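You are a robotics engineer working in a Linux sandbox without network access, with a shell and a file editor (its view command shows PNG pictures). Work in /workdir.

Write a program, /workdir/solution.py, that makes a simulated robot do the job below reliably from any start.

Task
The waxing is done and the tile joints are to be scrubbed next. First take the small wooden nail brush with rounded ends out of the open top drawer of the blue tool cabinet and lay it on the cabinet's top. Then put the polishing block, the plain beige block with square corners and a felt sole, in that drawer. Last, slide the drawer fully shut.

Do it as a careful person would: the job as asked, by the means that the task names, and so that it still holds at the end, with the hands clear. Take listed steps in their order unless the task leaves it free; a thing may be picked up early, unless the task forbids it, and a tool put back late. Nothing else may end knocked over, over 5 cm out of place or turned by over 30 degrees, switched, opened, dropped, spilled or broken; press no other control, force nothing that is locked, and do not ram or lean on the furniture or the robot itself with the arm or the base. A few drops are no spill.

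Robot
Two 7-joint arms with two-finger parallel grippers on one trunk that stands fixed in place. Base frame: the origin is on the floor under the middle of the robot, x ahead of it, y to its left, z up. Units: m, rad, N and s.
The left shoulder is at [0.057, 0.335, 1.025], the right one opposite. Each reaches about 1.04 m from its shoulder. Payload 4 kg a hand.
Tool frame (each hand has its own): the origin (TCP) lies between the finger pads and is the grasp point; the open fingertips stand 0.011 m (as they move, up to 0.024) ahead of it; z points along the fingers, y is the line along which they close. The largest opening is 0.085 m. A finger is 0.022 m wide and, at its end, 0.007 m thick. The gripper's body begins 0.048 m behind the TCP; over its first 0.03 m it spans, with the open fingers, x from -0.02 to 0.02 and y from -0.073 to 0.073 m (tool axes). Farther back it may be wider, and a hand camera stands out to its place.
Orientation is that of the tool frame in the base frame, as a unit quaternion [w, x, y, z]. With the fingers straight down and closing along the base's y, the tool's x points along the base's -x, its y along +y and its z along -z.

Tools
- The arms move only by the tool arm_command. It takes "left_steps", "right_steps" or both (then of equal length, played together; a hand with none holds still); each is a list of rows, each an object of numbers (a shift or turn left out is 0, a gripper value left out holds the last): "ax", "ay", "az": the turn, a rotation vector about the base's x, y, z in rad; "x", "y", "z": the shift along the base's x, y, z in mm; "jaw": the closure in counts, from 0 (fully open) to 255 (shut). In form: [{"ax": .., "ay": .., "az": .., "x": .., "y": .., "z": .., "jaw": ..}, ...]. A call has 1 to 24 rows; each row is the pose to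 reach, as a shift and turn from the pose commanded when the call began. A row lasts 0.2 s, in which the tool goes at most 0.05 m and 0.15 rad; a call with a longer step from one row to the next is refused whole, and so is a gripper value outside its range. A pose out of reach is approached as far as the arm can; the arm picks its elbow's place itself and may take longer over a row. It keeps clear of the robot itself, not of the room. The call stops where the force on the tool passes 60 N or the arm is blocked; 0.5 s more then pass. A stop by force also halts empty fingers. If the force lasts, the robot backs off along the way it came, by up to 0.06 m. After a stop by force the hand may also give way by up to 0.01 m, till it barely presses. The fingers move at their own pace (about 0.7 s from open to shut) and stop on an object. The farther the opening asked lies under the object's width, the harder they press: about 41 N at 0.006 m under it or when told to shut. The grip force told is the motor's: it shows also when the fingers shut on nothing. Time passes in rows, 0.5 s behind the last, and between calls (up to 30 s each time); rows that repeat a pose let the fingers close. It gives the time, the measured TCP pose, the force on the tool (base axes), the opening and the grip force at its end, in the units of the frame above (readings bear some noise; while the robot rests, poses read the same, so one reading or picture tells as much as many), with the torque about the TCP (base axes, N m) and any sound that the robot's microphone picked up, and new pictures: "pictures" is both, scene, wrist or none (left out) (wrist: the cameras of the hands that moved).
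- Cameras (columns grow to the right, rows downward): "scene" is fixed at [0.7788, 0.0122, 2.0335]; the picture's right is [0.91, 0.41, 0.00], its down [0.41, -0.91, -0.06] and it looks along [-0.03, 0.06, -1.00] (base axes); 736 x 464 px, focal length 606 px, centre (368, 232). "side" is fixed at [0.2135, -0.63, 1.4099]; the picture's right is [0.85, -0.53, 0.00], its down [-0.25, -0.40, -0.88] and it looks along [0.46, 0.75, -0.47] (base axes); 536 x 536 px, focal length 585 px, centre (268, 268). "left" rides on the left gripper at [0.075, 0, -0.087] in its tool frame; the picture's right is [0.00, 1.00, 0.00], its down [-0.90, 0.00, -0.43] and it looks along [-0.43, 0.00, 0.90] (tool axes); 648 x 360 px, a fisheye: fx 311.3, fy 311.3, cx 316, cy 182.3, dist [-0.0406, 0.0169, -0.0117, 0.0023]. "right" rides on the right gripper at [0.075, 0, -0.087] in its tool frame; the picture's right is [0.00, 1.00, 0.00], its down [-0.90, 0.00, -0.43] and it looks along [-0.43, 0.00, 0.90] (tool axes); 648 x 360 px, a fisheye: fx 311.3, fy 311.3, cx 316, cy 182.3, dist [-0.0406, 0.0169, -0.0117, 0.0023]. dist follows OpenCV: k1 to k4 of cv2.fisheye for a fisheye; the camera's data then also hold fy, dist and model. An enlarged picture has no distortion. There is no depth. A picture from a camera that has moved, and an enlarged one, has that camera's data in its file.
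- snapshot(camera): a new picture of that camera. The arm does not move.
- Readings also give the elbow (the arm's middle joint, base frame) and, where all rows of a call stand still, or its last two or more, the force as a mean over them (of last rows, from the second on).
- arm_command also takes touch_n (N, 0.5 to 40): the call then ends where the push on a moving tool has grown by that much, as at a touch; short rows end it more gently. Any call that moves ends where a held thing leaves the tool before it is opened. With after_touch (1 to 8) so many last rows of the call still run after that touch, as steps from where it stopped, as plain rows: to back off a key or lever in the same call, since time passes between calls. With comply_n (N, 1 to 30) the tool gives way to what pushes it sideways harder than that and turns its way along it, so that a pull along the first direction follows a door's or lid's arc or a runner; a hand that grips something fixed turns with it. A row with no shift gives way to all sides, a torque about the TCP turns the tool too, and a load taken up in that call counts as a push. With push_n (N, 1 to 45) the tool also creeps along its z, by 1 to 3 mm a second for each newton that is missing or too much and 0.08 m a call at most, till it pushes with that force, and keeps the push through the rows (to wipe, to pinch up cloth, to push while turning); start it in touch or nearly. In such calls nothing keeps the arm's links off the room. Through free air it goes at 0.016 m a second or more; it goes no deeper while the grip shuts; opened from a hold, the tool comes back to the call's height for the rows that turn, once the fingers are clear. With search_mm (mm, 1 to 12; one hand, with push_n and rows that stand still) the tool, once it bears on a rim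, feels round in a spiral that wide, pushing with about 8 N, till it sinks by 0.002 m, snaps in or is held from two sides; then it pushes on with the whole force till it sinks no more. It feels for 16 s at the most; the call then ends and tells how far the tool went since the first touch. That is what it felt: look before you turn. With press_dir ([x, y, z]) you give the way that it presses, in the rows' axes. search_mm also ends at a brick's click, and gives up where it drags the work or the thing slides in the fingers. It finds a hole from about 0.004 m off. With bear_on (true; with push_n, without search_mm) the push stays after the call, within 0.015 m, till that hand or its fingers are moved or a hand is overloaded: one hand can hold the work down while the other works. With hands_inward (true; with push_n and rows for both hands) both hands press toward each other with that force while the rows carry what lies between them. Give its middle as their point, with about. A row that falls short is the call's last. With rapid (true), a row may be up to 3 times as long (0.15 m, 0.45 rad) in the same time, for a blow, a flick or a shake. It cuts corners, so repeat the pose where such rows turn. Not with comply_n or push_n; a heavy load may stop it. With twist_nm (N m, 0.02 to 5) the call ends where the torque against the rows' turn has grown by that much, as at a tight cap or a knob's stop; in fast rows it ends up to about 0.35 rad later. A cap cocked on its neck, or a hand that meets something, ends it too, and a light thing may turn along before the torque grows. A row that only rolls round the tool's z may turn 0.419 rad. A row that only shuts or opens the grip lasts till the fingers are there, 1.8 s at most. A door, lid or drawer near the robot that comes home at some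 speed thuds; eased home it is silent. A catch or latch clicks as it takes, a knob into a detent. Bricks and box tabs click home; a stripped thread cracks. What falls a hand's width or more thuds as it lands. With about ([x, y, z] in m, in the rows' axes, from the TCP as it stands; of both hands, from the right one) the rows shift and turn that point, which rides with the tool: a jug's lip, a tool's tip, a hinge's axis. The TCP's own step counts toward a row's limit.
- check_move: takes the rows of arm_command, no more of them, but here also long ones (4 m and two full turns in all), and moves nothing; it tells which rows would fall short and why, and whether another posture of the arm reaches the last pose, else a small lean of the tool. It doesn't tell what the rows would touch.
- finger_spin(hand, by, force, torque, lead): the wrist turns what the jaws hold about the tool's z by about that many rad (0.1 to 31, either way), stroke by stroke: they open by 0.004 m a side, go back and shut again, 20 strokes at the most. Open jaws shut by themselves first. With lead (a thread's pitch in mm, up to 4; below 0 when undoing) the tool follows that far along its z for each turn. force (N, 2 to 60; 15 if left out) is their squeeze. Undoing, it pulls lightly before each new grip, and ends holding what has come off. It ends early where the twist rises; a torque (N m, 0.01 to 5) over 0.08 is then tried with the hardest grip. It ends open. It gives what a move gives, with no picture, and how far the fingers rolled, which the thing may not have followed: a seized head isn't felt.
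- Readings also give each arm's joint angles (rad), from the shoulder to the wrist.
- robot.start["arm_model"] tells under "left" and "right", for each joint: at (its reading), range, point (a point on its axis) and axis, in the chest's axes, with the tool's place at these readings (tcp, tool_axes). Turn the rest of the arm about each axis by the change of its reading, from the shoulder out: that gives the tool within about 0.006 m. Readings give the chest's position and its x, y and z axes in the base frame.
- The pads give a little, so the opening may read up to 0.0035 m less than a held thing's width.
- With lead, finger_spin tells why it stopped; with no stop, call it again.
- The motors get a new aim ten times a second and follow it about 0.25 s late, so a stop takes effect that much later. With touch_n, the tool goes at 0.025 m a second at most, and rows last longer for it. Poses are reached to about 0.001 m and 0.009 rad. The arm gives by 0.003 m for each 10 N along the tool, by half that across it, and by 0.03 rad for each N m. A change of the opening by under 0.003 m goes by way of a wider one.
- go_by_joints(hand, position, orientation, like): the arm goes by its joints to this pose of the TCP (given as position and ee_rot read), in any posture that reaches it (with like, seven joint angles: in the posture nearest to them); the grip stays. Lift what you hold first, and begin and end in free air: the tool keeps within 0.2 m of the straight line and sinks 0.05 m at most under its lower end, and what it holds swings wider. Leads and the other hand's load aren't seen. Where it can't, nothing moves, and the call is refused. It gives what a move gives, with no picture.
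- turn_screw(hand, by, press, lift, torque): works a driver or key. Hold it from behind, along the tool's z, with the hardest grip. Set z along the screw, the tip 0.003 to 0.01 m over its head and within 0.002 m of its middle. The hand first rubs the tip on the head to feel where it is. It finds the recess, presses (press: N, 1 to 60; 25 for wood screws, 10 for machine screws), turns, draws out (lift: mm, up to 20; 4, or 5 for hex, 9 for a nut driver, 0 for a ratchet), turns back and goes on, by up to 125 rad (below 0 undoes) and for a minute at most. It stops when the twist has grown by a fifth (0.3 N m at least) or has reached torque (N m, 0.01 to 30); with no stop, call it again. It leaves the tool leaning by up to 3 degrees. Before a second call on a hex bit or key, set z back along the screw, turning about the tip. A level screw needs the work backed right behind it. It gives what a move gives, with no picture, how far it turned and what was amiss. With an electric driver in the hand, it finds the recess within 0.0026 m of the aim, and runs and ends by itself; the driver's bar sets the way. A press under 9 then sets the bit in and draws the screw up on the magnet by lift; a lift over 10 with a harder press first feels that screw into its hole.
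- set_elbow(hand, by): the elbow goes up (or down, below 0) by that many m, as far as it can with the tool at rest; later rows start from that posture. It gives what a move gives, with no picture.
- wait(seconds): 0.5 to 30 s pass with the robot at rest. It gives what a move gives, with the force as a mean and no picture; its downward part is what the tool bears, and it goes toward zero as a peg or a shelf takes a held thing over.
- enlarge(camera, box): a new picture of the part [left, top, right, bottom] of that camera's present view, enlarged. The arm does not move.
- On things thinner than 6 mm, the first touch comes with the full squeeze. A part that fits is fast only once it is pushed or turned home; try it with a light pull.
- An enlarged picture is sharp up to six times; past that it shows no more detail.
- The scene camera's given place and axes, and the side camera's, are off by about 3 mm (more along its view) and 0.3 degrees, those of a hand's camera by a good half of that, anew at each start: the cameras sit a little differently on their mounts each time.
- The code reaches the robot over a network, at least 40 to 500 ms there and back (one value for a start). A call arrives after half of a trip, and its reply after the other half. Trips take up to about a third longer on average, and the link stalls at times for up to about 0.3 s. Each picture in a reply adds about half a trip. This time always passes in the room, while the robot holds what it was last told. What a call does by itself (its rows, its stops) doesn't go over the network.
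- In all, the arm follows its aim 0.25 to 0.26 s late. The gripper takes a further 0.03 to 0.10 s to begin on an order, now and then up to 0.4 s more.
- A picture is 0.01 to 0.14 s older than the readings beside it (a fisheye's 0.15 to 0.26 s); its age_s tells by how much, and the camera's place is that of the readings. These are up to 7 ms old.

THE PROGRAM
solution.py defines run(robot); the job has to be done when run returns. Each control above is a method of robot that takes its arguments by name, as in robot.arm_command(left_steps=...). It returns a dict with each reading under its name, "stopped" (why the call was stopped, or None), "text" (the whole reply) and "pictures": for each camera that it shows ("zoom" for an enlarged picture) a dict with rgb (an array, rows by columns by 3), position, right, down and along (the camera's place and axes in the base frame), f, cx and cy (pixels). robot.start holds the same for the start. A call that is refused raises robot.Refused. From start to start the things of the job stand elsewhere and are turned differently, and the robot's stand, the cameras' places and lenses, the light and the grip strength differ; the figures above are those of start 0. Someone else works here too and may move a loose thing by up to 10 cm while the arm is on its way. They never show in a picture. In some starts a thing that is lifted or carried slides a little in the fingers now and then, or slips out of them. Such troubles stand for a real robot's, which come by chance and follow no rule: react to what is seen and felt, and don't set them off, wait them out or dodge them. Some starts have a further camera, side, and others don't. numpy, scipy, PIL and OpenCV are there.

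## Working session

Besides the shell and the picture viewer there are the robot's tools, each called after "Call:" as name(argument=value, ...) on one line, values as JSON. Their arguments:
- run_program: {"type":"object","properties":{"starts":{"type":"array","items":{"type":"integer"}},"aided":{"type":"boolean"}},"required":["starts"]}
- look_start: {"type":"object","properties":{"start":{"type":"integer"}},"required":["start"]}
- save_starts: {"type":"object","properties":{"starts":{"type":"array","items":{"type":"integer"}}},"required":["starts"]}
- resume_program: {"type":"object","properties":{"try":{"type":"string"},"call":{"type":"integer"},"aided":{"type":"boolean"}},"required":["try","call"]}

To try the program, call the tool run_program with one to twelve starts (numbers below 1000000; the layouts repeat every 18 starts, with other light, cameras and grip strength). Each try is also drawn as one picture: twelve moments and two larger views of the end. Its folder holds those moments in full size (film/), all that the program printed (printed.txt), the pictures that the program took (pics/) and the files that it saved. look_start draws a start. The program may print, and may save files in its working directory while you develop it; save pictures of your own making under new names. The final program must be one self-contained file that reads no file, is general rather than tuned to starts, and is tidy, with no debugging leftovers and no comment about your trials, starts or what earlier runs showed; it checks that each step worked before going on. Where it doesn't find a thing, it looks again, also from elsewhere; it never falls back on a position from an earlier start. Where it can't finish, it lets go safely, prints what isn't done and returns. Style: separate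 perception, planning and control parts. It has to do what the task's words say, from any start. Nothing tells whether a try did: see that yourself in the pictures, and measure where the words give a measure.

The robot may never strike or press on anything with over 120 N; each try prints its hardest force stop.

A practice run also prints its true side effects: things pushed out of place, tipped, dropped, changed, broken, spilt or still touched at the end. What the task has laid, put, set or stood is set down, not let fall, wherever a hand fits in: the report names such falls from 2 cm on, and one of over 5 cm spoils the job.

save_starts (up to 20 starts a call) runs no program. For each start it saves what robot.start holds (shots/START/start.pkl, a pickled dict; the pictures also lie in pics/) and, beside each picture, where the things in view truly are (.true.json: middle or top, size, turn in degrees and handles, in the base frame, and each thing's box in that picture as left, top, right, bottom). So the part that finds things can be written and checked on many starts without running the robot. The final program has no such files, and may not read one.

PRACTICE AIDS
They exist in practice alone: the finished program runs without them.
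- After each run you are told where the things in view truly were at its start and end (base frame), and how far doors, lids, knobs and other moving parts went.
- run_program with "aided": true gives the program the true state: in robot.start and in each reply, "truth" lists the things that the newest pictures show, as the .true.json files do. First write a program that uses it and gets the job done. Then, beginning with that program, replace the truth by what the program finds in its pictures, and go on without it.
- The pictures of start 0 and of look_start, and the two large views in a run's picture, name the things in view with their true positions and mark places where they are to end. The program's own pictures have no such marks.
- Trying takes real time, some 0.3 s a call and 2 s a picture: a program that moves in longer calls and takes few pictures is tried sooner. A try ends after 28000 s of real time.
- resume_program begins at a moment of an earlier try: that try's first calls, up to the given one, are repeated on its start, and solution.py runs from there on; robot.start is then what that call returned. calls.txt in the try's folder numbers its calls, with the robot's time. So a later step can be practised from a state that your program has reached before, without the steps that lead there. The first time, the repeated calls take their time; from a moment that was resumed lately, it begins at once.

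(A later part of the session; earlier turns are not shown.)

```bash
cd /workdir; cat dev/parts/5_control.py dev/parts/6_job.py
```

```text
# ======================================================================================
# Control
# ======================================================================================

JAW_OPENINGS, JAW_COUNTS = (0.0, 0.002, 0.0382, 0.0526, 0.0853), (255, 240, 140, 100, 0)
ROW_KEYS = ("x", "y", "z", "ax", "ay", "az")


class Trouble(Exception):
    """A step that can't be finished."""


class Driver:
    """Moves the arms and the fingers, takes pictures, and keeps the newest readings."""

    def __init__(self, robot):
        self.robot, self.reading = robot, robot.start
        self.arms = {hand: Arm(robot.start["arm_model"][hand], robot.start["chest position"],
                               robot.start["chest axes"]) for hand in HANDS}

    def joints(self, hand):
        return np.array(self.reading[f"{hand}_joint angles"], float)

    def opening(self, hand):
        return self.reading[f"{hand}_opening"]

    def frame(self, hand):
        w, x, y, z = self.reading[f"{hand}_ee_rot"]
        return np.array(self.reading[f"{hand}_position"], float), Rotation.from_quat([x, y, z, w])

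    def pose(self, hand):
        position, rotation = self.frame(hand)
        return pose_of(position, rotation.as_matrix())

    def balls(self):
        return np.vstack([self.arms[hand].balls(self.joints(hand), self.opening(hand)) for hand in HANDS])

    def picture(self, camera):
        """A picture; a hand camera's lags behind its place, so the arm comes to rest first."""
        if camera in HANDS:
            self.reading = self.robot.wait(seconds=0.5)
        return self.robot.snapshot(camera=camera)["pictures"][camera]

    def jaws(self, hand, opening):
        counts = round(float(np.interp(opening, JAW_OPENINGS, JAW_COUNTS)))
        self.reading = self.robot.arm_command(**{f"{hand}_steps": [{"jaw": counts}]})
        return self.opening(hand)

    def play(self, hand, poses, **options):
        """Pass through poses, one in a row. Tells whether the last one was reached with no stop."""
        for first in range(0, len(poses), 24):
            part = poses[first:first + 24]
            position, rotation = self.frame(hand)
            turns = (Rotation.from_matrix(tool_axes(part)) * rotation.inv()).as_rotvec()
            rows = np.column_stack([1000 * (part[:, :3] - position), turns]).tolist()
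            self.reading = self.robot.arm_command(**{f"{hand}_steps": [dict(zip(ROW_KEYS, row)) for row in rows]},
                                                  **options)
            position, rotation = self.frame(hand)
            askew = (Rotation.from_matrix(tool_axes(part[-1])) * rotation.inv()).magnitude()
            if self.reading["stopped"] or np.linalg.norm(position - part[-1, :3]) > 0.005 or askew > 0.06:
                return False
        return True

    def move(self, hand, corners, step=0.025, **options):
        """Go along straight legs, coming to rest at each corner. Tells whether the end was reached."""
        last = self.pose(hand)
        last[3] = corners[0][3] + wrap(last[3] - corners[0][3])
        for corner in corners:
            if np.abs(corner - last) @ [1, 1, 1, 0.05, 0.05, 0.05] > 0.0015:
                if not self.play(hand, along_path([last, corner], step, 3.5 * step)[1:], **options):
                    return False
                last = corner
        return True

    def feel(self, hand, goal, force, fine=0.02):
        """Go slowly toward a pose, more slowly over the last stretch. Tells whether a touch ended the move."""
        start = self.pose(hand)
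        start[3] = goal[3] + wrap(start[3] - goal[3])
        share = min(1.0, fine / max(np.linalg.norm(goal[:3] - start[:3]), 1e-6))
        slow = goal + share * (start - goal)
        poses = np.vstack([along_path([start, slow], 0.005)[1:], along_path([slow, goal], 0.002)[1:]])
        self.play(hand, poses, touch_n=force)
        return bool(self.reading["stopped"])

    def travel(self, hand, postures):
        """Go by the joints through postures, in stages short enough to keep to the planned way."""
        arm = self.arms[hand]
        for goal in postures:
            start = self.joints(hand)
            count = int(np.ceil(max(np.abs(goal - start)[:6].max() / 0.7, abs(goal - start)[6] / 2.0)))
            for stage in np.linspace(start, goal, count + 1)[1:]:
                (position,), (axes,), _, _ = arm.forward(stage[None])
                x, y, z, w = Rotation.from_matrix(axes).as_quat().tolist()
                try:
                    self.reading = self.robot.go_by_joints(hand=hand, position=position.tolist(),
                                                           orientation=[w, x, y, z], like=stage.tolist())
                except self.robot.Refused:
                    return False
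                points = arm.forward(np.array([self.joints(hand), stage]))[2]
                if (self.reading["stopped"] or np.linalg.norm(points[0] - points[1], axis=1).max() > 0.06
                        or np.abs(self.joints(hand) - stage)[3:].max() > 0.6):
                    return False
        return True


# ======================================================================================
# The job
# ======================================================================================

LOOKOUTS = ((-0.36, 0.0, 1.22, 1.12), (-0.36, -0.16, 1.2, 0.9), (-0.36, 0.16, 1.2, 0.9),
            (-0.40, 0.0, 1.14, 0.4), (-0.45, 0.0, 1.06, 0.95))
ATTEMPTS = 16
AWKWARD, DESPERATE = 3.5, 6.0


class Job:
    def __init__(self, robot):
        self.driver = Driver(robot)
        self.fixed = [name for name in ("scene", "side") if name in robot.start["pictures"]]
        self.scene = None
        self.overview = None
        self.corrections = {}
        self.tints = {}
        self.parks = {}
        self.parked = set()
        self.holding = {}
        self.way_back = {}
        self.failed = []

    # ---- looking ----

    def view(self, camera):
        balls = [self.driver.balls()]
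        for hand, hold in self.holding.items():
            position, rotation = self.driver.frame(hand)
            balls.append(np.column_stack([placed(hold.balls(), position, rotation.as_matrix()),
                                          hold.balls()[:, 3] + 0.012]))
        view = View(self.driver.picture(camera), np.vstack(balls))
        if camera in self.corrections:
            view.shift(*self.corrections[camera])
        if self.overview:
            self.tints[camera] = max(view.tint_beside(self.overview, self.scene), self.tints.get(camera, (-1, None)),
                                     key=lambda each: each[0])
            view.balance(self.scene.cabinet, self.tints[camera][1])
        return view

    def look(self, cameras):
        """Bring the scene up to date from new pictures. Gives the names of the things that were seen."""
        return self.update([self.view(camera) for camera in cameras])

    def update(self, views):
        scene, held = self.scene, [hold.name for hold in self.holding.values()]
        seen = find_things([name for name in RESTS if name not in held], scene, views)
        scene.things.update(seen)
        scene.clutter = find_clutter(scene.cabinet, views, scene.clutter, scene.things.values())
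        return seen

    def find_cabinet(self):
        """Find the cabinet from where the arms are, or else with the hands drawn back."""
        for _ in range(4):
            fixed, moving = ([self.view(camera) for camera in cameras] for cameras in (self.fixed, HANDS))
            cabinet = (locate_cabinet(fixed[:1], moving) or locate_cabinet(fixed[1:], moving)
                       or locate_cabinet(moving, fixed))
            if cabinet:
                self.scene = Scene(cabinet)
                for view in fixed:
                    view.balance(cabinet)
                self.update(fixed[:1])
                self.overview = fixed[0]
                return
            for hand, arm in self.driver.arms.items():
                pose = self.driver.pose(hand)
                pose[:3] += 0.15 * (arm.shoulder - pose[:3]) * [1, 1, 0] + [0, 0, 0.03]
                self.driver.move(hand, [pose], touch_n=10)
        raise Trouble("the cabinet with its open drawer is not to be seen")

    def survey(self):
        """Measure the cabinet with a hand camera, which is the more exact, and set the fixed cameras by it."""
        fixed = {camera: self.view(camera) for camera in self.fixed}
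        self.overview, self.tints = fixed["scene"], {}
        self.overview.balance(self.scene.cabinet)
        for lookout in LOOKOUTS[:3]:
            hand = self.go_to_lookout(lookout)
            if hand is None:
                continue
            view = self.view(hand)
            cabinet, _, matched, visible = fit_cabinet(self.scene.cabinet, [view], 0.001)
            if matched > 0.6 and visible > 0.45:
                break
        else:
            raise Trouble("the cabinet could not be measured")
        for camera, each in fixed.items():
            believed, height, matched, visible = fit_cabinet(cabinet, [each])
            if matched > 0.5 and visible > 0.3:
                self.corrections[camera] = (believed, height, cabinet)
                each.shift(believed, height, cabinet)
        views = [view, fixed["scene"]]
        self.scene = Scene(replace(cabinet, out=measure_drawer(cabinet, views, 0.1)[0]))
        self.update(views)

    def go_to_lookout(self, lookout):
        motion = self.engage_best(lambda planner: planner.lookout(*lookout))
        return motion and motion.hand

    def find(self, name):
        """Look for a thing: from where the hands are, then with them out of the way, then from elsewhere."""
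        thing = self.look(["scene", *(hand for hand in HANDS if hand not in self.parked)]).get(name)
        if thing and thing.quality > PLAIN:
            return thing
        self.park_all()
        if name in self.look(self.corrections):
            return self.scene.things[name]
        self.scene.things.pop(name, None)
        for _ in range(2):
            for lookout in LOOKOUTS:
                hand = self.go_to_lookout(lookout)
                if hand and name in self.look([hand]):
                    return self.scene.things[name]
            if not any(self.pull_drawer(out) for out in self.wider_openings()[-1:]):
                break
        raise Trouble(f"the {name} is not to be found")

    # ---- getting about ----

    def planner(self, hand, scene=None):
        """A planner for one hand that takes the other to be parked, once it has a place for that."""
        joints = {each: self.parks[each] if each != hand and each in self.parks else self.driver.joints(each)
                  for each in HANDS}
        return Planner(hand, self.driver.arms, joints, scene or self.scene, self.failed)

    def planners(self, scene=None):
        return [self.planner(hand, scene) for hand in HANDS]

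    def travel(self, hand, posture):
        """Take an arm through free air to a posture. Tells whether it got there."""
        self.withdraw(hand)
        self.parked.discard(hand)
        for _ in range(3):
            joints = {each: self.driver.joints(each) for each in HANDS}
            way = Planner(hand, self.driver.arms, joints, self.scene).transit(posture)
            if way is None:
                return False
            if self.driver.travel(hand, way):
                return True
        return False

    def withdraw(self, hand):
        """Take the hand out from among the things, by the way that was noted for it."""
        corners = self.way_back.pop(hand, None)
        if corners:
            self.driver.move(hand, corners)

    def park(self, hand):
        if hand in self.parked:
            return True
        self.withdraw(hand)
        for posture in [self.parks[hand]] if hand in self.parks else self.planner(hand).parking(self.overview.eye):
            if self.travel(hand, posture):
                self.parks[hand] = self.driver.joints(hand)
                self.parked.add(hand)
                return True
        return False

    def park_all(self):
        if not all([self.park(hand) for hand in HANDS]) and not all(self.park(hand) for hand in HANDS):
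            raise Trouble("an arm has no clear way")

    def engage(self, motion, opening=OPEN):
        """Park the other arm and bring this one to the start of a motion. Tells whether that worked."""
        if not np.isfinite(motion.cost) or not all(self.park(hand) for hand in HANDS if hand != motion.hand):
            return False
        if not self.travel(motion.hand, motion.posture):
            if not (self.park(motion.hand) and self.travel(motion.hand, motion.posture)):
                return False
        if abs(self.driver.opening(motion.hand) - opening) > 0.003:
            self.driver.jaws(motion.hand, opening)
        return True

    def engage_best(self, plan, opening=OPEN):
        """Bring the hand that is better placed for a planned motion to its start. Gives the motion, or None."""
        motions = sorted(map(plan, self.planners()), key=lambda each: each.cost + 0.2 * (each.hand in self.parked))
        return next((motion for motion in motions if self.engage(motion, opening)), None)

    # ---- moving a thing ----

    def plan(self, scene, name, z):
        """The best pick of a thing, and the room on the top that the block's pick will need afterwards."""
        thing, block, keep_free = scene.things[name], scene.things.get(BLOCK), ()
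        if name == BRUSH and block:
            later = plan_pick(self.planners(scene), block, FLOOR_Z)
            keep_free = swept_low(later) if later else ()
        pick = plan_pick(self.planners(scene), thing, z, True, keep_free) if thing.tipped else None
        return pick or plan_pick(self.planners(scene), thing, z, False, keep_free), keep_free

    def transfer(self, name, z):
        """Move a thing to the top or into the drawer, till it has been set down and is seen to lie there properly."""
        was_set_down = False
        for _ in range(ATTEMPTS):
            thing = self.find(name)
            there = thing.z == z and not thing.tipped
            if there and was_set_down:
                return
            pick, keep_free = self.plan(self.scene, name, z)
            cost = pick.cost if pick else np.inf
            if cost > AWKWARD and self.make_room(thing, z, cost) or cost > DESPERATE and self.nudge(thing, z, cost):
                was_set_down = False
                continue
            if pick is None:
                if there:
                    return
                raise Trouble(f"there is no safe way to take the {name}")
            pick = self.approach(pick)
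            was_set_down = bool(pick) and self.grasp(pick) and self.carry(pick, z, keep_free)
        raise Trouble(f"the {name} could not be moved")

    def make_room(self, thing, z, cost):
        """Draw the drawer farther out if a thing in it is then much easier to take. Tells whether that was done."""
        outs = self.wider_openings() if thing.z < LINTEL_Z else []
        picks = [self.plan(self.scene.with_drawer(out), thing.name, z)[0] for out in outs]
        costs = [pick.cost + 5 * (out - outs[0]) if pick else np.inf for pick, out in zip(picks, outs)]
        if outs and min(costs) < cost - 1:
            return self.pull_drawer(outs[np.argmin(costs)])
        under_top = self.scene.cabinet.to_local(thing.foot)[0] > -BODY_U - 0.06
        return bool(outs) and under_top and np.isinf(cost) and self.pull_drawer(outs[-1])

    def nudge(self, thing, z, cost):
        """Push a thing a little with the shut fingers if it is then much easier to take. Tells whether that was tried."""
        motion = plan_nudge(self.planners(), thing, z, cost - 2.5)
        if motion is None or not self.engage(motion, 0.0):
            return False
        hand, (standoff, over, start, end) = motion.hand, motion.path
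        seen = self.look(["scene", hand]).get(thing.name)
        if seen and np.linalg.norm(seen.foot - thing.foot) < 0.005:
            self.way_back[hand] = [standoff]
            if self.driver.move(hand, [over]):
                self.way_back[hand] = [over, standoff]
                if not self.driver.feel(hand, start, 4.0, fine=0.008):
                    self.driver.feel(hand, end, 6.0, fine=0.06)
                    self.way_back[hand] = [start, over, standoff]
            if np.linalg.norm(self.driver.pose(hand)[:3] - end[:3]) > 0.008:
                self.failed.append(motion)
            self.withdraw(hand)
        self.driver.jaws(hand, OPEN)
        return True

    def approach(self, pick):
        """Bring the open hand just over the thing, looking on the way. Gives the corrected pick, or None."""
        hand, name = pick.approach.hand, pick.thing.name
        if not self.engage(pick.approach, pick.hold.opening):
            self.failed.append(pick.approach)
            return None
        for stage in (1, 2):
            views = [self.view("scene"), self.view(hand)]
            thing = self.update(views).get(name)
            if thing:
                close = fit_thing(thing, views[1:], self.scene.blinds(thing), (0.005, 0.003, 0.002))
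                thing = close if close.quality > SURE else thing
            corrected = thing and self.planner(hand).adjusted(pick, thing)
            if corrected:
                standoff, via, near, _ = corrected.approach.path
                self.way_back[hand] = [via, standoff]
            if not (corrected and self.driver.move(hand, [via, near][stage - 1:])):
                if not thing or np.linalg.norm(thing.foot - pick.thing.foot) < 0.008:
                    self.failed.append(pick.approach)
                self.withdraw(hand)
                return None
            pick = corrected
        return pick

    def grasp(self, pick):
        """Go down round the thing and close on it. Tells whether the fingers hold something of its width."""
        hand, hold = pick.approach.hand, pick.hold
        near, grasp = pick.approach.path[2:]
        self.way_back[hand] = [near, *self.way_back[hand]]
        self.driver.feel(hand, grasp, 5.0, fine=0.008)
        if np.linalg.norm(self.driver.pose(hand)[:3] - grasp[:3]) < 0.005:
            if -0.006 < self.driver.jaws(hand, 0.0) - hold.width < 0.008:
                self.holding[hand] = hold
                del self.scene.things[hold.name]
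                return True
            self.driver.jaws(hand, hold.opening)
        self.failed.append(pick.approach)
        self.withdraw(hand)
        return False

    def keeps_hold(self, hand):
        """Whether the thing is still in the fingers; if it is gone, the hand backs away."""
        hold = self.holding[hand]
        if self.driver.opening(hand) > 0.6 * hold.width:
            return True
        del self.holding[hand]
        self.way_back[hand] = self.planner(hand).way_out(self.driver.pose(hand), 0.0)
        self.withdraw(hand)
        self.driver.jaws(hand, OPEN)
        return False

    def carry(self, pick, z, keep_free):
        """Lift the held thing, carry it to a free place and set it down. Tells whether it got there."""
        hand, hold, driver = pick.approach.hand, pick.hold, self.driver
        driver.move(hand, pick.carry[:1], 0.012)
        path = pick.carry
        for _ in range(3):
            if not self.keeps_hold(hand):
                return False
            self.look(["scene", hand])
            planner = self.planner(hand)
            if path is None or not planner.still_clear(hold, path):
                path = planner.carry(hold, driver.pose(hand), z, keep_free).path
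            if path is None:
                break
            arrived = driver.move(hand, path[:-1], 0.02)
            if not self.keeps_hold(hand):
                return False
            if arrived and self.set_down(hand, path, z):
                return True
            keep_free, path = [*keep_free, (*hold.thing(path[-1], z).foot, 0.04)], None
        if self.keeps_hold(hand):
            self.put_back(hand)
        return False

    def set_down(self, hand, path, z):
        """Lower the held thing till it touches and let go, unless it touches far too early."""
        hold, driver, (above, place) = self.holding[hand], self.driver, path[-2:]
        driver.feel(hand, place - 0.012 * UP, 2.5)
        if driver.pose(hand)[2] > place[2] + 0.006:
            driver.feel(hand, place, 9.0)
        if driver.opening(hand) < 0.6 * hold.width or driver.pose(hand)[2] > place[2] + 0.028:
            driver.move(hand, [above], 0.012)
            return False
        driver.jaws(hand, hold.opening)
        del self.holding[hand]
        self.scene.things[hold.name] = hold.thing(place, z)
        driver.move(hand, [above], 0.012)
        self.way_back[hand] = [path[-3], *self.planner(hand).way_out(path[-3], hold.opening)]
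        self.withdraw(hand)
        return True

    def put_back(self, hand):
        """Set the held thing down on what is right under it."""
        hold, high = self.holding.pop(hand), self.driver.pose(hand)
        self.driver.feel(hand, high - (high[2] - FLOOR_Z) * UP, 3.0)
        self.driver.jaws(hand, hold.opening)
        self.driver.move(hand, [high], 0.012)
        self.way_back[hand] = self.planner(hand).way_out(high, hold.opening)
        self.withdraw(hand)

    # ---- the drawer ----

    def wider_openings(self):
        """How much farther out the drawer can be, and still be clear of the robot and be pushed home again."""
        scenes = [self.scene.with_drawer(out) for out in self.scene.cabinet.out + np.array([0.035, 0.07, 0.105])]
        return [scene.cabinet.out for scene in scenes
                if scene.cabinet.out < FULLY_OUT - 0.012 and clear_of_trunk(scene.cabinet)
                and any(np.isfinite(planner.push().cost) for planner in self.planners(scene))]

    def pull_drawer(self, out):
        """Draw the drawer out that far. Tells whether it moved."""
        cabinet = self.scene.cabinet
        motion = self.engage_best(lambda planner: planner.pull(out), 0.0)
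        if motion is None:
            return False
        hand, (over, behind, drawn) = motion.hand, motion.path
        if not self.driver.feel(hand, behind, 5.0, fine=0.004):
            self.driver.feel(hand, drawn, 20.0, fine=0.004)
        free = self.driver.pose(hand)
        free[:3] += 0.012 * unit(cabinet.yaw)
        self.driver.move(hand, [free, free + (over - behind)])
        self.driver.jaws(hand, OPEN)
        out, _ = measure_drawer(cabinet, [self.view("scene"), self.view(hand)], 0.1)
        self.scene = self.scene.with_drawer(out)
        return out > cabinet.out + 0.01

    def shut_drawer(self):
        """Push the drawer home gently, till both the fingers' place and the pictures show it shut."""
        for force in (12.0, 20.0, 30.0):
            cabinet = self.scene.cabinet
            motion = self.engage_best(Planner.push, 0.0)
            if motion is None:
                raise Trouble("the drawer's pull is out of reach")
            hand, (over, before, shut) = motion.hand, motion.path
            inward = np.append(unit(cabinet.yaw), np.zeros(3))
            if not self.driver.feel(hand, before, 5.0, fine=0.004):
                self.driver.feel(hand, shut + 0.008 * inward, force, fine=0.04)
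            reached = self.driver.pose(hand)
            left = (shut - reached) @ inward
            back = reached - min(0.05, (reached - before) @ inward) * inward
            self.driver.move(hand, [back, back + over - before])
            out, plain = measure_drawer(cabinet, [self.view("scene"), self.view(hand)])
            if left < 0.007 and (out < 0.008 or plain < 0.2):
                self.scene = self.scene.with_drawer(0.0)
                return
            self.scene = self.scene.with_drawer(out if plain > 0.2 else left)
        raise Trouble("the drawer does not shut")

    # ---- the whole ----

    def steps(self):
        """The task's steps in their order, each with what is left undone if it fails."""
        return (("the nail brush is not on the cabinet's top", self.lay_brush),
                ("the polishing block is not in the drawer", lambda: self.transfer(BLOCK, FLOOR_Z)),
                ("the drawer is not shut", self.shut_drawer))

    def lay_brush(self):
        self.find_cabinet()
        self.park_all()
        self.survey()
        self.transfer(BRUSH, MAT_Z)

    def let_go(self):
        """Set down whatever is held right where it is, and take the hands away."""
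        for hand in list(self.holding):
            self.put_back(hand)
        if self.scene:
            for hand in HANDS:
                self.park(hand)


def run(robot):
    job = Job(robot)
    steps = job.steps()
    for done, (_, step) in enumerate(steps):
        try:
            step()
        except (Trouble, robot.Refused) as trouble:
            print(f"Not finished, as {trouble}: " + "; ".join(undone for undone, _ in steps[done:]) + ".")
            break
    try:
        job.let_go()
    except robot.Refused as trouble:
        print(f"The hands could not be taken away: {trouble}")
```

```bash
cd /workdir; cat dev/hook.py dev/brief.sh dev/build.sh dev/probe_drop.py; export OMP_NUM_THREADS=1; sh dev/build.sh dev; cat dev/t_looks.py; cat dev/t_plan.py
```

```text
# ---- dev logging (not in the final file) ----
import time as _time, pickle as _pickle
np.set_printoptions(precision=3, suppress=True, linewidth=200)
_S = {"truth": {}, "n": 0}
import builtins as _b
def print(*a):
    if str(a[0]).startswith(("Not fin", "The hands")): _b.print(*a)
    with open("log.txt", "a") as f: _b.print(*a, file=f)
def _ri(t): return int(np.argmin([abs(r.up[2]-t.rest.up[2])+abs(r.size[2]-t.rest.size[2])*50 for r in RESTS[t.name]]))
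def _loc(job, t):
    return f"{t.name[0].upper()}{_ri(t)} {job.scene.cabinet.to_local(t.foot)} yaw{np.degrees(t.yaw):.1f} q{t.quality:.2f}" + _err(t)
def _err(t):
    g = _S["truth"].get({"nail brush": "nail brush"}.get(t.name, "felt polishing block"))
    if not g: return ""
    return f" ERR({1000*(t.x-g['centre'][0]):.1f},{1000*(t.y-g['centre'][1]):.1f},{np.degrees(wrap(t.yaw-np.radians(g['yaw']),np.pi)):.1f})" + (f" z{g['centre'][2]} tilt{g.get('tilt')}" if g.get('tilt') else "")
def _desc(p):
    if p is None: return "NONE"
    g = p.approach.path[-1]; pl = p.carry[-1]
    return f"{p.approach.hand} c{p.cost:.1f} yaw{np.degrees(g[3]):.0f} sk{np.degrees(wrap(g[3]-p.thing.yaw,np.pi)):.0f} t{np.degrees(g[4]):.0f} r{np.degrees(g[5]):.0f} ah{p.hold.ahead*1000:.0f} z{(g[2]-p.thing.z)*1000:.0f} o{p.hold.opening*1000:.0f} -> {pl[:4]}"
def _wrap(cls, name, after):
    f = getattr(cls, name)
    def g(self, *a, **k):
        t = _time.process_time(); r = f(self, *a, **k); after(self, r, _time.process_time() - t, *a); return r
    setattr(cls, name, g)
def _t(job): return f"[{job.driver.reading['time_s']:.0f}]"
_wrap(Job, "update", lambda j, r, t, v: print(_t(j), f"look{_S['n']} {t:.1f}s", [_loc(j, j.scene.things[n]) for n in sorted(r)], {n: j.scene.cabinet.to_local([*p[:2], 0])[:2].round(3).tolist() + [round(float(np.degrees(wrap(p[2] - j.scene.cabinet.yaw))))] for n, p in j.scene.clutter.items() if _S.get(n) != p and not _S.update({n: p})}))
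_wrap(Job, "plan", lambda j, r, t, *a: print(_t(j), f"PLAN {t:.1f}s", _desc(r[0])))
_wrap(Job, "survey", lambda j, r, t: print(_t(j), "survey", j.scene.cabinet, {c: (round(1000 * (b.x - a.x), 1), round(1000 * (b.y - a.y), 1), round(1000 * h, 1)) for c, (b, h, a) in j.corrections.items()}))
for _n in ("approach", "grasp", "carry", "set_down", "pull_drawer", "make_room", "nudge", "shut_drawer"):
    _wrap(Job, _n, lambda j, r, t, *a, _n=_n: print(_t(j), _n, f"{t:.0f}s ->", _desc(r) if isinstance(r, Pick) else r))
_wrap(Job, "travel", lambda j, r, t, h, q: r or print(_t(j), "TRAVEL FAILED", h, q, j.driver.joints(h)))
_wrap(Driver, "jaws", lambda d, r, t, h, o: print(f"    jaws {h} {o:.3f} -> {r} F{d.reading[h+'_force']} grip {d.reading[h+'_grip_force']}"))
_wrap(Driver, "feel", lambda d, r, t, h, g, *a: print(f"    feel {r} miss {1000*(d.pose(h)[:3]-g[:3])} F{d.reading[h+'_force']} {(d.reading['stopped'] or '').replace('the force on the tool changed by as much as was asked','touch').split(';')[0]} open {d.opening(h)} {d.reading.get('heard') or ''}"))
_wrap(Driver, "play", lambda d, r, t, h, p: r or d.reading["stopped"] and "as much as was asked" in d.reading["stopped"] or print(f"    PLAY FAILED miss {1000*(d.pose(h)[:3]-p[-1,:3])} {d.reading['stopped']} open {d.opening(h)} q{d.joints(h)}", {k: v for k, v in d.reading.items() if "reach" in k or "short" in k}))
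_wrap(Driver, "travel", lambda d, r, t, h, w: (not r or np.abs(d.joints(h) - w[-1]).max() > .1) and print(f"    travel {r} {len(w)} off {d.joints(h)-w[-1]} {d.reading['stopped']}"))
_md = measure_drawer
def measure_drawer(c, v, least=0.0):
    r = _md(c, v, least)
    if least == 0: print("    drawer", r)
    return r
def _picture(self, camera):
    if camera in HANDS: self.reading = self.robot.wait(seconds=0.5)
    o = self.robot.snapshot(camera=camera); tr = o.get("truth") or []
    _S["truth"].update({t["name"]: t for t in (tr["things"] if isinstance(tr, dict) else tr)})
    return o["pictures"][camera]
Driver.picture = _picture
_view_init = View.__init__
def _vi(self, picture, robot_balls=()):
    _view_init(self, picture, robot_balls); self.raw = (picture, np.array(robot_balls))
View.__init__ = _vi
_upd = Job.update
def _update(self, views):
    sc = self.scene; _S["n"] += 1
    d = dict(cab=tuple(vars(sc.cabinet).values()), clutter=dict(sc.clutter), truth=dict(_S["truth"]), holding=[h.name for h in self.holding.values()],
             things={n: (_ri(t), t.x, t.y, t.z, t.yaw) for n, t in sc.things.items()}, turns={n: t.rest.turn.as_rotvec() for n, t in sc.things.items()}, reading={k: v for k, v in self.driver.reading.items() if k not in ("pictures", "arm_model")},
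             views=[({**v.raw[0], "rgb": cv2.imencode(".png", np.asarray(v.raw[0]["rgb"]))[1], "position": v.eye, "right": v.axes[0], "down": v.axes[1], "along": v.axes[2]}, v.raw[1]) for v in views])
    _pickle.dump(d, open(f"look{_S['n']:02d}.pkl", "wb"))
    return _upd(self, views)
Job.update = _update
for d in "$@"; do echo "== $d"; grep -h "PLAN\|make_room\|pull_\|nudge\|carry \|FAIL\|grasp .*False\|approach .*None\|Not fin\|set_down .*False" $d/log.txt | cut -c1-120; done
cd /workdir; cat dev/parts/[0-9]*.py > dev/sol.py
case "$1" in dev) ;; log) cat dev/sol.py dev/hook.py > solution.py;; *) cp dev/sol.py solution.py;; esac


# ---- dev probe: drop things on purpose to collect odd rests ----
def _true_thing(job, name):
    g = _S["truth"]["nail brush" if name == BRUSH else "felt polishing block"]
    t = g["tilt"]; z = FLOOR_Z if g["centre"][2] < 0.93 else MAT_Z; h = 2 * (g["centre"][2] - z)
    k = 0 if t < 30 else (3 if name == BRUSH else 2) if t > 150 else 3 if (name == BLOCK and h > 0.07) else 1
    return Thing(RESTS[name][k], *g["centre"][:2], z, np.radians(g["yaw"]))
_upd2 = Job.update
def _update2(self, views):
    seen = _upd2(self, views)
    for name in RESTS:
        if any(h.name == name for h in self.holding.values()): continue
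        t = _true_thing(self, name)
        if name not in seen or np.linalg.norm(seen[name].foot - t.foot) > 0.006 or seen[name].rest.size != t.rest.size:
            print("   TRUTH USED", _loc(self, t)); seen[name] = self.scene.things[name] = t
    return seen
Job.update = _update2
def run(robot):
    job = Job(robot); rng = np.random.default_rng(int(1000 * robot.start["left_position"][0]) + SEED); d = job.driver
    job.find_cabinet(); job.park_all(); job.survey()
    for name in ORDER:
        try:
            thing = job.find(name)
            pick, _ = job.plan(job.scene, thing, FLOOR_Z)
            if pick is None: continue
            pick = job.approach(pick)
            if not (pick and job.grasp(pick)): continue
            hand = pick.approach.hand
            d.move(hand, pick.carry[:2], 0.02)
            if not job.keeps_hold(hand): continue
            p = d.pose(hand); p[2] = max(p[2], 1.03); d.move(hand, [p])
            cab = job.scene.cabinet
            p[:2] = cab.to_base([-0.36, 0.11 if hand == "left" else -0.13, 0])[:2]; p[3] = d.arms[hand].bearing(p); d.move(hand, [p])
            p[4] = -0.9 if pick.hold.tilt > 0.3 else 1.1; p[5] = rng.choice([0, 0.6, -0.6]); p[2] = 1.0; d.move(hand, [p])
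            d.jaws(hand, OPEN); del job.holding[hand]
            p[2] += 0.06; p[4:] = 0.3, 0; d.move(hand, [p]); job.way_back.pop(hand, None)
            job.look(["scene", hand])
        except Trouble as e:
            print("Not fin", e)
    job.park_all(); job.look(job.corrections)
SEED = 0
ORDER = [BRUSH] * 5 + [BLOCK] * 6
from looks import *
import multiprocessing as mp
TN={S.BRUSH:'nail brush',S.BLOCK:'felt polishing block'}
def one(a):
    run,n=a; sc,views,d=getlook(run,n); t=time.time(); names=[k for k in S.RESTS if k not in d['holding']]
    f=S.find_things(names,sc,views); out=[]
    for k in names:
        g=d['truth'].get(TN[k]); th=f.get(k)
        if not g: continue
        if th is None: out.append((k,None,g)); continue
        e=(1000*(th.x-g['centre'][0]),1000*(th.y-g['centre'][1]),np.degrees(S.wrap(th.yaw-np.radians(g['yaw']),np.pi)))
        out.append((k,(ri(th),th.quality,*e),g))
    return run,n,len(views),out,time.time()-t
if __name__=='__main__':
    runs=[os.path.basename(p) for a in sys.argv[1:] for p in sorted(glob.glob('/workdir/runs/'+a))]
    jobs=[(r,n) for r in runs for n in range(1,nlooks(r)+1)]; N=0;T=[];ST={}
    for run,n,nv,out,t in mp.Pool(2).imap(one,jobs):
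        T.append(t)
        for k,r,g in out:
            N+=1
            tr=0 if g['tilt']<5 else (3 if k==S.BRUSH else 2) if g['tilt']>170 else 3 if g['foot_top_z'][1]-g['foot_top_z'][0]>.07 else 1
            if r: ST.setdefault((k[:4],tr),[]).append((r[1],np.hypot(r[2],r[3]),abs(r[4])))
            if r is None or (r[0]!=tr and not(k==S.BRUSH and tr==1 and r[0]==2)) or np.hypot(r[2],r[3])>(8 if n>1 else 14) or abs(r[4])>4.5 or r[1]<.7:
                print(run,n,nv,k[:4],'tilt',g['tilt'],'z',g['centre'][2],'none' if r is None else 'r%d q%.2f (%.1f %.1f %.1f)'%r)
    print(N,np.mean(T),max(T)); np.set_printoptions(precision=2)
    for k in sorted(ST): a=np.array(ST[k]); print(k,len(a),'q',np.percentile(a[:,0],[5,50]),'pos',np.percentile(a[:,1],[50,95]),'yaw',np.percentile(a[:,2],[50,95]))
from t_perc import *
from dataclasses import replace
np.set_printoptions(precision=2)
SC=pickle.load(open('/workdir/dev/scenes.pkl','rb'))
def scene_of(s):
    e=SC[s]; cabn=S.Cabinet(*e['cab']); cl=dict(e['clutter'])
    c=cabn.to_local([*cl['tin'][:2],0]); x,y,_=cabn.to_base(c+[.219,-.041,0]); cl['bottle']=(x,y,cabn.yaw+np.pi/2)
    th={k:S.Thing(S.RESTS[k][0],*p) for k,p in zip((S.BRUSH,S.BLOCK),e['things'])}
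    return S.Scene(cabn,cl,th)
def desc(p,sc):
    if p is None: return 'NONE'
    g=p.approach.path[-1]; pl=p.carry[-1]; sk=np.degrees(S.wrap(g[3]-p.thing.yaw,np.pi))
    return f'{p.approach.hand[0]} c{p.cost:.1f} yaw{np.degrees(g[3]):.0f} sk{sk:.0f} t{np.degrees(g[4]):.0f} r{np.degrees(g[5]):.0f} ah{p.hold.ahead*1000:.0f} z{(g[2]-p.thing.z)*1000:.0f} o{p.hold.opening*1000:.0f} -> {np.round(sc.cabinet.to_local(pl[:3])[:2]*1000)} yaw{np.degrees(pl[3]):.0f} h{p.carry[1][2]:.3f} mc{p.approach.cost:.1f}'
def parked(s,sc,verbose=True):
    d,T=load(s); A=arms(d); J={h:np.array(d[h+'_joint angles']) for h in S.HANDS}; cam=np.array(d['pictures']['scene']['position'])
    for h in S.HANDS:
        P=S.Planner(h,A,J,sc); ok=False
        for q in P.parking(cam):
            w=P.transit(q)
            if w is not None: J[h]=q; ok=True; break
        if verbose: print('   park',h,ok and len(w),J[h],A[h].forward(J[h][None])[0][0])
    return A,J
if __name__=='__main__':
  for s in [int(a) for a in sys.argv[1:]] or range(18):
    sc=scene_of(s); t=time.time(); print(s); A,J=parked(s,sc)
    PL=lambda: [S.Planner(h,A,J,sc) for h in S.HANDS]
    t1=time.time(); b=S.plan_pick(PL(),sc.things[S.BLOCK],S.FLOOR_Z); t2=time.time()
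    print('   block',desc(b,sc),f'{t2-t1:.1f}s', b and S.Planner(b.approach.hand,A,J,sc).transit(b.approach.posture) is not None)
    r=S.plan_pick(PL(),sc.things[S.BRUSH],S.MAT_Z,False,S.swept_low(b) if b else ()); t3=time.time()
    print('   brush',desc(r,sc),f'{t3-t2:.1f}s', r and S.Planner(r.approach.hand,A,J,sc).transit(r.approach.posture) is not None)
    for name,f in (('look',lambda P:P.lookout(-.36,0,1.22,1.0)),('push',lambda P:P.push()),('pull',lambda P:P.pull(.32))):
        ms=[f(P) for P in PL()]; print('  ',name,[(m.hand,round(m.cost,2),None if m.path is None else np.round(sc.cabinet.to_local(m.path[0,:3]),2).tolist()) for m in ms],end='')
    print(f' {time.time()-t3:.1f}s')
```

```bash
cd /workdir; export OMP_NUM_THREADS=1; time python dev/t_looks.py '014*' '015*' 2>&1 | tail -50
```

```text
015_start10 5 2 nail tilt 0 z 0.869 none
015_start12 15 2 nail tilt 0 z 0.977 none
015_start13 12 2 poli tilt 0 z 0.868 none
015_start14 13 2 nail tilt 0 z 0.977 none
015_start14 14 2 nail tilt 0 z 0.977 none
015_start14 15 2 nail tilt 0 z 0.977 none
015_start14 17 2 nail tilt 0 z 0.977 none
015_start14 18 2 nail tilt 0 z 0.977 none
015_start14 19 2 nail tilt 0 z 0.977 none
015_start16 5 2 nail tilt 0 z 0.869 none
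015_start16 6 2 nail tilt 0 z 0.869 none
517 0.2513641996698065 2.902434825897217
('nail', 0) 249 q [0.94 1.  ] pos [2.76 4.45] yaw [0.31 1.35]
('poli', 0) 257 q [0.96 1.  ] pos [2.65 4.84] yaw [0.32 1.36]
real	1m2.215s
user	1m55.020s
sys	0m1.871s
```

```bash
cd /workdir; export OMP_NUM_THREADS=1; (python dev/t_plan.py 0 1 2 3 4 5 6 7 8 > /tmp/p1.txt &  python dev/t_plan.py 9 10 11 12 13 14 15 16 17 > /tmp/p2.txt; wait); cat /tmp/p1.txt /tmp/p2.txt | grep -v "park\|look" | cut -c1-110
```

```text
0
   block r c2.2 yaw45 sk-30 t38 r-9 ah5 z31 o85 -> [-303. -197.] yaw23 h1.045 mc0.3 1.9s True
   brush l c1.4 yaw-17 sk0 t15 r0 ah15 z41 o61 -> [-162.  284.] yaw4 h1.058 mc0.0 2.5s True
1
   block r c2.4 yaw34 sk-30 t53 r0 ah6 z36 o85 -> [-304. -109.] yaw34 h1.048 mc0.6 1.6s True
   brush l c0.8 yaw-48 sk-10 t30 r0 ah4 z29 o71 -> [-161.  -71.] yaw-65 h1.023 mc0.0 2.6s True
2
   block l c1.4 yaw139 sk10 t-53 r0 ah-6 z38 o85 -> [-323.  -24.] yaw91 h1.034 mc0.1 3.5s True
   brush r c2.5 yaw131 sk-20 t53 r0 ah6 z26 o71 -> [-152.   71.] yaw34 h0.983 mc1.0 3.7s True
3
   block l c0.4 yaw-6 sk-10 t38 r0 ah5 z27 o85 -> [-303. -163.] yaw-30 h1.039 mc0.0 2.2s True
   brush l c1.9 yaw62 sk-20 t53 r-9 ah20 z29 o71 -> [-163.  -33.] yaw-37 h1.042 mc0.1 6.9s True
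4
   block l c0.9 yaw2 sk0 t38 r0 ah5 z38 o75 -> [-303.  -58.] yaw-28 h1.050 mc0.0 2.2s True
   brush r c1.7 yaw87 sk-0 t53 r0 ah6 z26 o61 -> [  -9. -150.] yaw-2 h1.036 mc0.2 7.5s True
5
   block r c2.2 yaw32 sk-20 t53 r0 ah6 z36 o85 -> [-304.  -93.] yaw32 h1.058 mc0.5 1.2s True
   brush l c0.8 yaw-121 sk10 t22 r0 ah3 z29 o71 -> [-138.  255.] yaw2 h1.041 mc0.1 3.7s True
6
   block l c3.1 yaw-16 sk-20 t53 r-9 ah27 z29 o75 -> [-316.  -99.] yaw-50 h1.043 mc0.3 3.1s True
   brush l c3.2 yaw-136 sk-10 t22 r9 ah28 z33 o71 -> [-163.  269.] yaw3 h1.045 mc1.0 10.0s True
7
   block r c2.7 yaw61 sk10 t30 r-18 ah4 z35 o85 -> [-302.  -92.] yaw30 h1.050 mc0.0 1.8s True
   brush l c0.6 yaw8 sk0 t38 r0 ah5 z29 o61 -> [-140.  -58.] yaw-21 h1.041 mc0.0 1.8s True
8
   block r c1.2 yaw47 sk-20 t30 r-9 ah4 z32 o85 -> [-302.  -77.] yaw33 h1.029 mc0.1 1.6s True
   brush l c1.1 yaw-12 sk0 t22 r0 ah3 z29 o61 -> [-161.  122.] yaw-54 h1.041 mc0.0 4.9s True
9
   block l c1.6 yaw-62 sk20 t38 r0 ah5 z38 o85 -> [-304.   17.] yaw-22 h1.050 mc0.0 2.3s True
   brush r c1.9 yaw5 sk-0 t22 r0 ah3 z41 o61 -> [-150. -151.] yaw22 h1.017 mc0.1 19.1s True
10
   block r c1.4 yaw19 sk0 t15 r0 ah2 z38 o85 -> [-323.  -77.] yaw35 h1.050 mc0.1 10.1s True
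   brush r c1.1 yaw68 sk10 t22 r0 ah3 z29 o61 -> [ -29. -137.] yaw9 h1.067 mc0.2 13.9s True
11
   block l c1.9 yaw-27 sk-30 t45 r0 ah6 z37 o85 -> [-304. -222.] yaw-36 h1.067 mc0.1 2.0s True
   brush l c0.8 yaw48 sk-10 t22 r0 ah3 z29 o71 -> [-138.  255.] yaw6 h1.041 mc0.0 7.0s True
12
   block l c2.6 yaw126 sk30 t-53 r-9 ah-6 z49 o85 -> [-335. -114.] yaw87 h1.046 mc0.1 2.1s True
   brush l c2.6 yaw-80 sk-0 t45 r0 ah6 z28 o61 -> [-44. -58.] yaw-16 h1.041 mc0.1 4.2s True
13
   block l c1.2 yaw-55 sk20 t38 r0 ah5 z38 o85 -> [-304.  -43.] yaw-22 h1.050 mc0.0 1.6s True
   brush l c0.5 yaw-61 sk0 t38 r0 ah5 z29 o71 -> [-115. -163.] yaw-25 h1.041 mc0.0 3.1s True
14
   block r c1.6 yaw13 sk10 t60 r0 ah7 z24 o85 -> [-303.  -51.] yaw55 h1.036 mc0.5 5.5s True
   brush l c1.1 yaw-35 sk0 t38 r0 ah5 z40 o61 -> [-151. -163.] yaw-29 h1.052 mc0.0 2.2s True
15
   block l c1.4 yaw40 sk-10 t22 r-9 ah3 z32 o75 -> [-302. -103.] yaw12 h1.045 mc0.0 1.6s True
   brush l c0.5 yaw97 sk-0 t0 r0 ah0 z28 o61 -> [-135.  270.] yaw58 h1.041 mc0.0 2.6s True
16
   block l c3.5 yaw140 sk30 t-53 r-9 ah-6 z38 o85 -> [-368.   81.] yaw62 h1.036 mc0.5 3.2s True
   brush l c2.1 yaw-13 sk10 t38 r0 ah5 z29 o71 -> [-55. -12.] yaw-34 h1.043 mc0.0 3.4s True
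17
   block r c3.3 yaw18 sk-10 t7 r-18 ah1 z35 o85 -> [-323. -136.] yaw-12 h1.050 mc0.4 5.3s True
   brush r c0.4 yaw-51 sk0 t30 r0 ah4 z29 o61 -> [-149.  -93.] yaw-34 h1.041 mc0.1 1.2s True
```

```bash
cd /workdir; export OMP_NUM_THREADS=1; sh dev/build.sh log; head -c 2500 runs/015_start10/log.txt; echo; echo; head -c 2500 runs/015_start16/log.txt
```

```text
[3] look1 1.8s ['N0 [-0.392 -0.179  0.852] yaw56.7 q1.00 ERR(-7.7,2.3,-1.3)', 'P0 [-0.182 -0.164  0.96 ] yaw19.1 q1.00 ERR(-4.9,1.3,0.1)'] {'tin': [-0.108, -0.051, 0], 'hand brush': [-0.01, -0.254, 0], 'card': [-0.129, 0.132, 91], 'ink pad': [-0.003, 0.054, 88], 'bottle': [0.118, -0.109, -62], 'stamp': [0.012, 0.183, 92]}
    travel True 1 off [-0.088  0.002 -0.101 -0.001  0.014 -0.017 -0.008] None
[31] look2 2.0s ['N0 [-0.391 -0.178  0.852] yaw58.0 q1.00 ERR(-0.3,-0.3,-0.0)', 'P0 [-0.182 -0.163  0.96 ] yaw19.4 q1.00 ERR(2.7,0.3,0.4)'] {'tin': [-0.105, -0.048, 0], 'hand brush': [-0.008, -0.253, 0], 'card': [-0.126, 0.132, 91], 'ink pad': [-0.003, 0.057, 88], 'bottle': [0.114, -0.091, -93], 'stamp': [0.009, 0.18, 92]}
[31] survey Cabinet(x=np.float64(0.8648294252986206), y=np.float64(-0.1523248576783992), yaw=np.float64(-0.7805166688706809), out=np.float64(0.24775624385858913)) {'scene': (np.float64(-7.0), np.float64(-0.7), np.float64(1.5)), 'side': (np.float64(0.8), np.float64(-0.3), np.float64(0.2))}
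[34] look3 0.9s ['N0 [-0.392 -0.179  0.852] yaw56.7 q1.00 ERR(-1.3,-0.6,-1.3)', 'P0 [-0.182 -0.164  0.96 ] yaw19.4 q1.00 ERR(2.7,0.2,0.4)'] {}
[34] PLAN 7.9s right c1.3 yaw67 sk10 t22 r9 ah3 z33 o61 -> [ 0.748 -0.23   0.993  0.152]
    jaws right 0.061 -> 0.0607 F[0.4, 0.5, -0.4] grip 0.2
[58] look4 1.1s ['N0 [-0.392 -0.178  0.852] yaw58.2 q1.00 ERR(-0.9,0.1,0.2)', 'P0 [-0.182 -0.164  0.96 ] yaw19.6 q0.97 ERR(2.0,0.3,0.6)'] {}
[64] look5 3.1s ['P0 [-0.182 -0.163  0.96 ] yaw19.5 q1.00 ERR(2.6,0.4,0.5)'] {}
[64] approach 4s -> None
[68] look6 3.1s ['N1 [-0.302 -0.237  0.852] yaw228.7 q0.93 ERR(11.0,-11.0,-11.3)', 'P0 [-0.182 -0.163  0.96 ] yaw19.5 q1.00 ERR(2.6,0.4,0.5)'] {}
[68] PLAN 12.2s right c1.3 yaw39 sk-10 t15 r-9 ah2 z32 o59 -> [ 0.73  -0.232  0.993  0.153]
[91] look7 1.5s ['N0 [-0.318 -0.237  0.852] yaw59.6 q1.00 ERR(-0.7,0.1,-0.4)', 'P0 [-0.183 -0.164  0.96 ] yaw19.4 q1.00 ERR(1.0,1.2,0.4)'] {}
[91] approach 2s -> None
[94] look8 1.0s ['N0 [-0.318 -0.237  0.852] yaw59.7 q1.00 ERR(-0.6,0.1,-0.3)', 'P0 [-0.183 -0.164  0.96 ] yaw19.5 q1.00 ERR(1.0,1.2,0.5)'] {}
[94] PLAN 10.2s right c0.9 yaw40 sk-20 t15 r0 ah2 z29 o71 -> [ 0.73  -0.232  0.989  0.153]
    jaws right 0.071 -> 0.0703 F[-0.9, -0.1, -0.4] grip 0.1
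[109] look9 1.0s ['N0 [-0.318 -0.237  0.852] yaw60.4 q1.00 ERR(-0.6,0.1,0.4)', 'P0 [-0.184 -0.164  0.96 ] yaw19.6 q1.00 ERR(0.9,1.2,0.6)'] {}
[114] look10 1.0s ['N0 [-0.319 -0.237  0.852] yaw60.2 q0.94 ERR(-1.6,1.1,0.2)', 'P0 [-0.182 -0.163  0.96 ] 

[3] look1 1.7s ['N0 [-0.269 -0.132  0.852] yaw156.8 q1.00 ERR(0.1,2.6,-0.2)', 'P0 [-0.001 -0.161  0.96 ] yaw109.6 q1.00 ERR(2.3,2.6,-0.4)'] {'tin': [-0.165, 0.021, 0], 'hand brush': [-0.008, -0.249, 0], 'card': [-0.18, 0.204, 91], 'ink pad': [-0.06, 0.132, 88], 'bottle': [0.059, -0.017, -86], 'stamp': [-0.045, 0.252, 84]}
[32] look2 2.0s ['N0 [-0.267 -0.133  0.852] yaw156.9 q1.00 ERR(-1.4,-3.0,-0.1)', 'P0 [-0.002 -0.162  0.96 ] yaw109.9 q1.00 ERR(-2.0,-2.9,-0.1)'] {'tin': [-0.165, 0.021, 0], 'hand brush': [-0.008, -0.25, -1], 'card': [-0.18, 0.201, 91], 'ink pad': [-0.06, 0.129, 88], 'bottle': [0.055, -0.021, 92], 'stamp': [-0.048, 0.246, 84]}
[32] survey Cabinet(x=np.float64(0.9150563008877671), y=np.float64(0.14707663962351894), yaw=np.float64(0.0008804406755851747), out=np.float64(0.24650931854715702)) {'scene': (np.float64(3.4), np.float64(5.0), np.float64(8.1)), 'side': (np.float64(0.2), np.float64(10.6), np.float64(4.0))}
[35] look3 1.0s ['N0 [-0.267 -0.133  0.852] yaw156.9 q1.00 ERR(-1.6,-3.0,-0.1)', 'P0 [-0.002 -0.162  0.96 ] yaw109.9 q1.00 ERR(-2.0,-2.9,-0.1)'] {}
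[35] PLAN 4.3s left c1.8 yaw-23 sk-0 t38 r0 ah5 z29 o61 -> [ 0.86   0.12   0.989 -0.612]
    jaws left 0.061 -> 0.0603 F[1.2, 0.8, 0.1] grip 0.1
[60] look4 1.0s ['N0 [-0.265 -0.131  0.852] yaw156.8 q1.00 ERR(0.2,-1.3,-0.2)', 'P0 [-0.002 -0.162  0.96 ] yaw109.9 q1.00 ERR(-2.0,-3.0,-0.1)'] {}
[65] look5 3.1s ['P0 [-0.002 -0.162  0.96 ] yaw109.8 q1.00 ERR(-2.0,-3.0,-0.2)'] {}
[65] approach 4s -> None
[69] look6 3.1s ['P0 [-0.002 -0.162  0.96 ] yaw109.8 q1.00 ERR(-2.0,-3.0,-0.2)'] {}
[85] look7 1.5s ['N0 [-0.35  -0.144  0.852] yaw161.0 q0.95 ERR(-2.0,-4.6,-0.0)', 'P0 [-0.002 -0.163  0.96 ] yaw110.2 q0.85 ERR(-2.0,-3.4,0.2)'] {}
[85] PLAN 3.7s left c3.2 yaw-39 sk-20 t38 r-9 ah5 z32 o71 -> [ 0.859  0.148  0.992 -0.228]
    jaws left 0.071 -> 0.0706 F[-0.6, -0.4, -1.1] grip 0.1
[100] look8 1.0s ['N0 [-0.349 -0.142  0.852] yaw160.9 q1.00 ERR(-1.0,-2.1,-0.1)', 'P0 [-0.002 -0.162  0.96 ] yaw110.0 q1.00 ERR(-2.1,-3.0,-0.0)'] {}
[106] look9 1.0s ['N0 [-0.348 -0.14   0.852] yaw160.5 q1.00 ERR(0.6,-0.5,-0.5)', 'P0 [-0.002 -0.162  0.96 ] yaw109.8 q1.00 ERR(-1.9,-3.0,-0.2)'] {}
[108] approach 2s -> left c3.2 yaw-39 sk-20 t38 r-9 ah5 z32 o71 -> [ 0.859  0.148  0.992 -0.228]
    feel False miss [ 0.052  1.663 -1.722] F[0.7, 0.4, 0.4]  open 0.0706 
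    jaws left 0.000 -> 0.0372 F[0.6, -0.2, 0.6] grip 33.7
[113] grasp 0s -> True
[115] look10 1.1s ['P0 [-0.002 -0.162  0.96 ] yaw109.9 q1.00 ERR(-1.9,-3.0,-0.1
```

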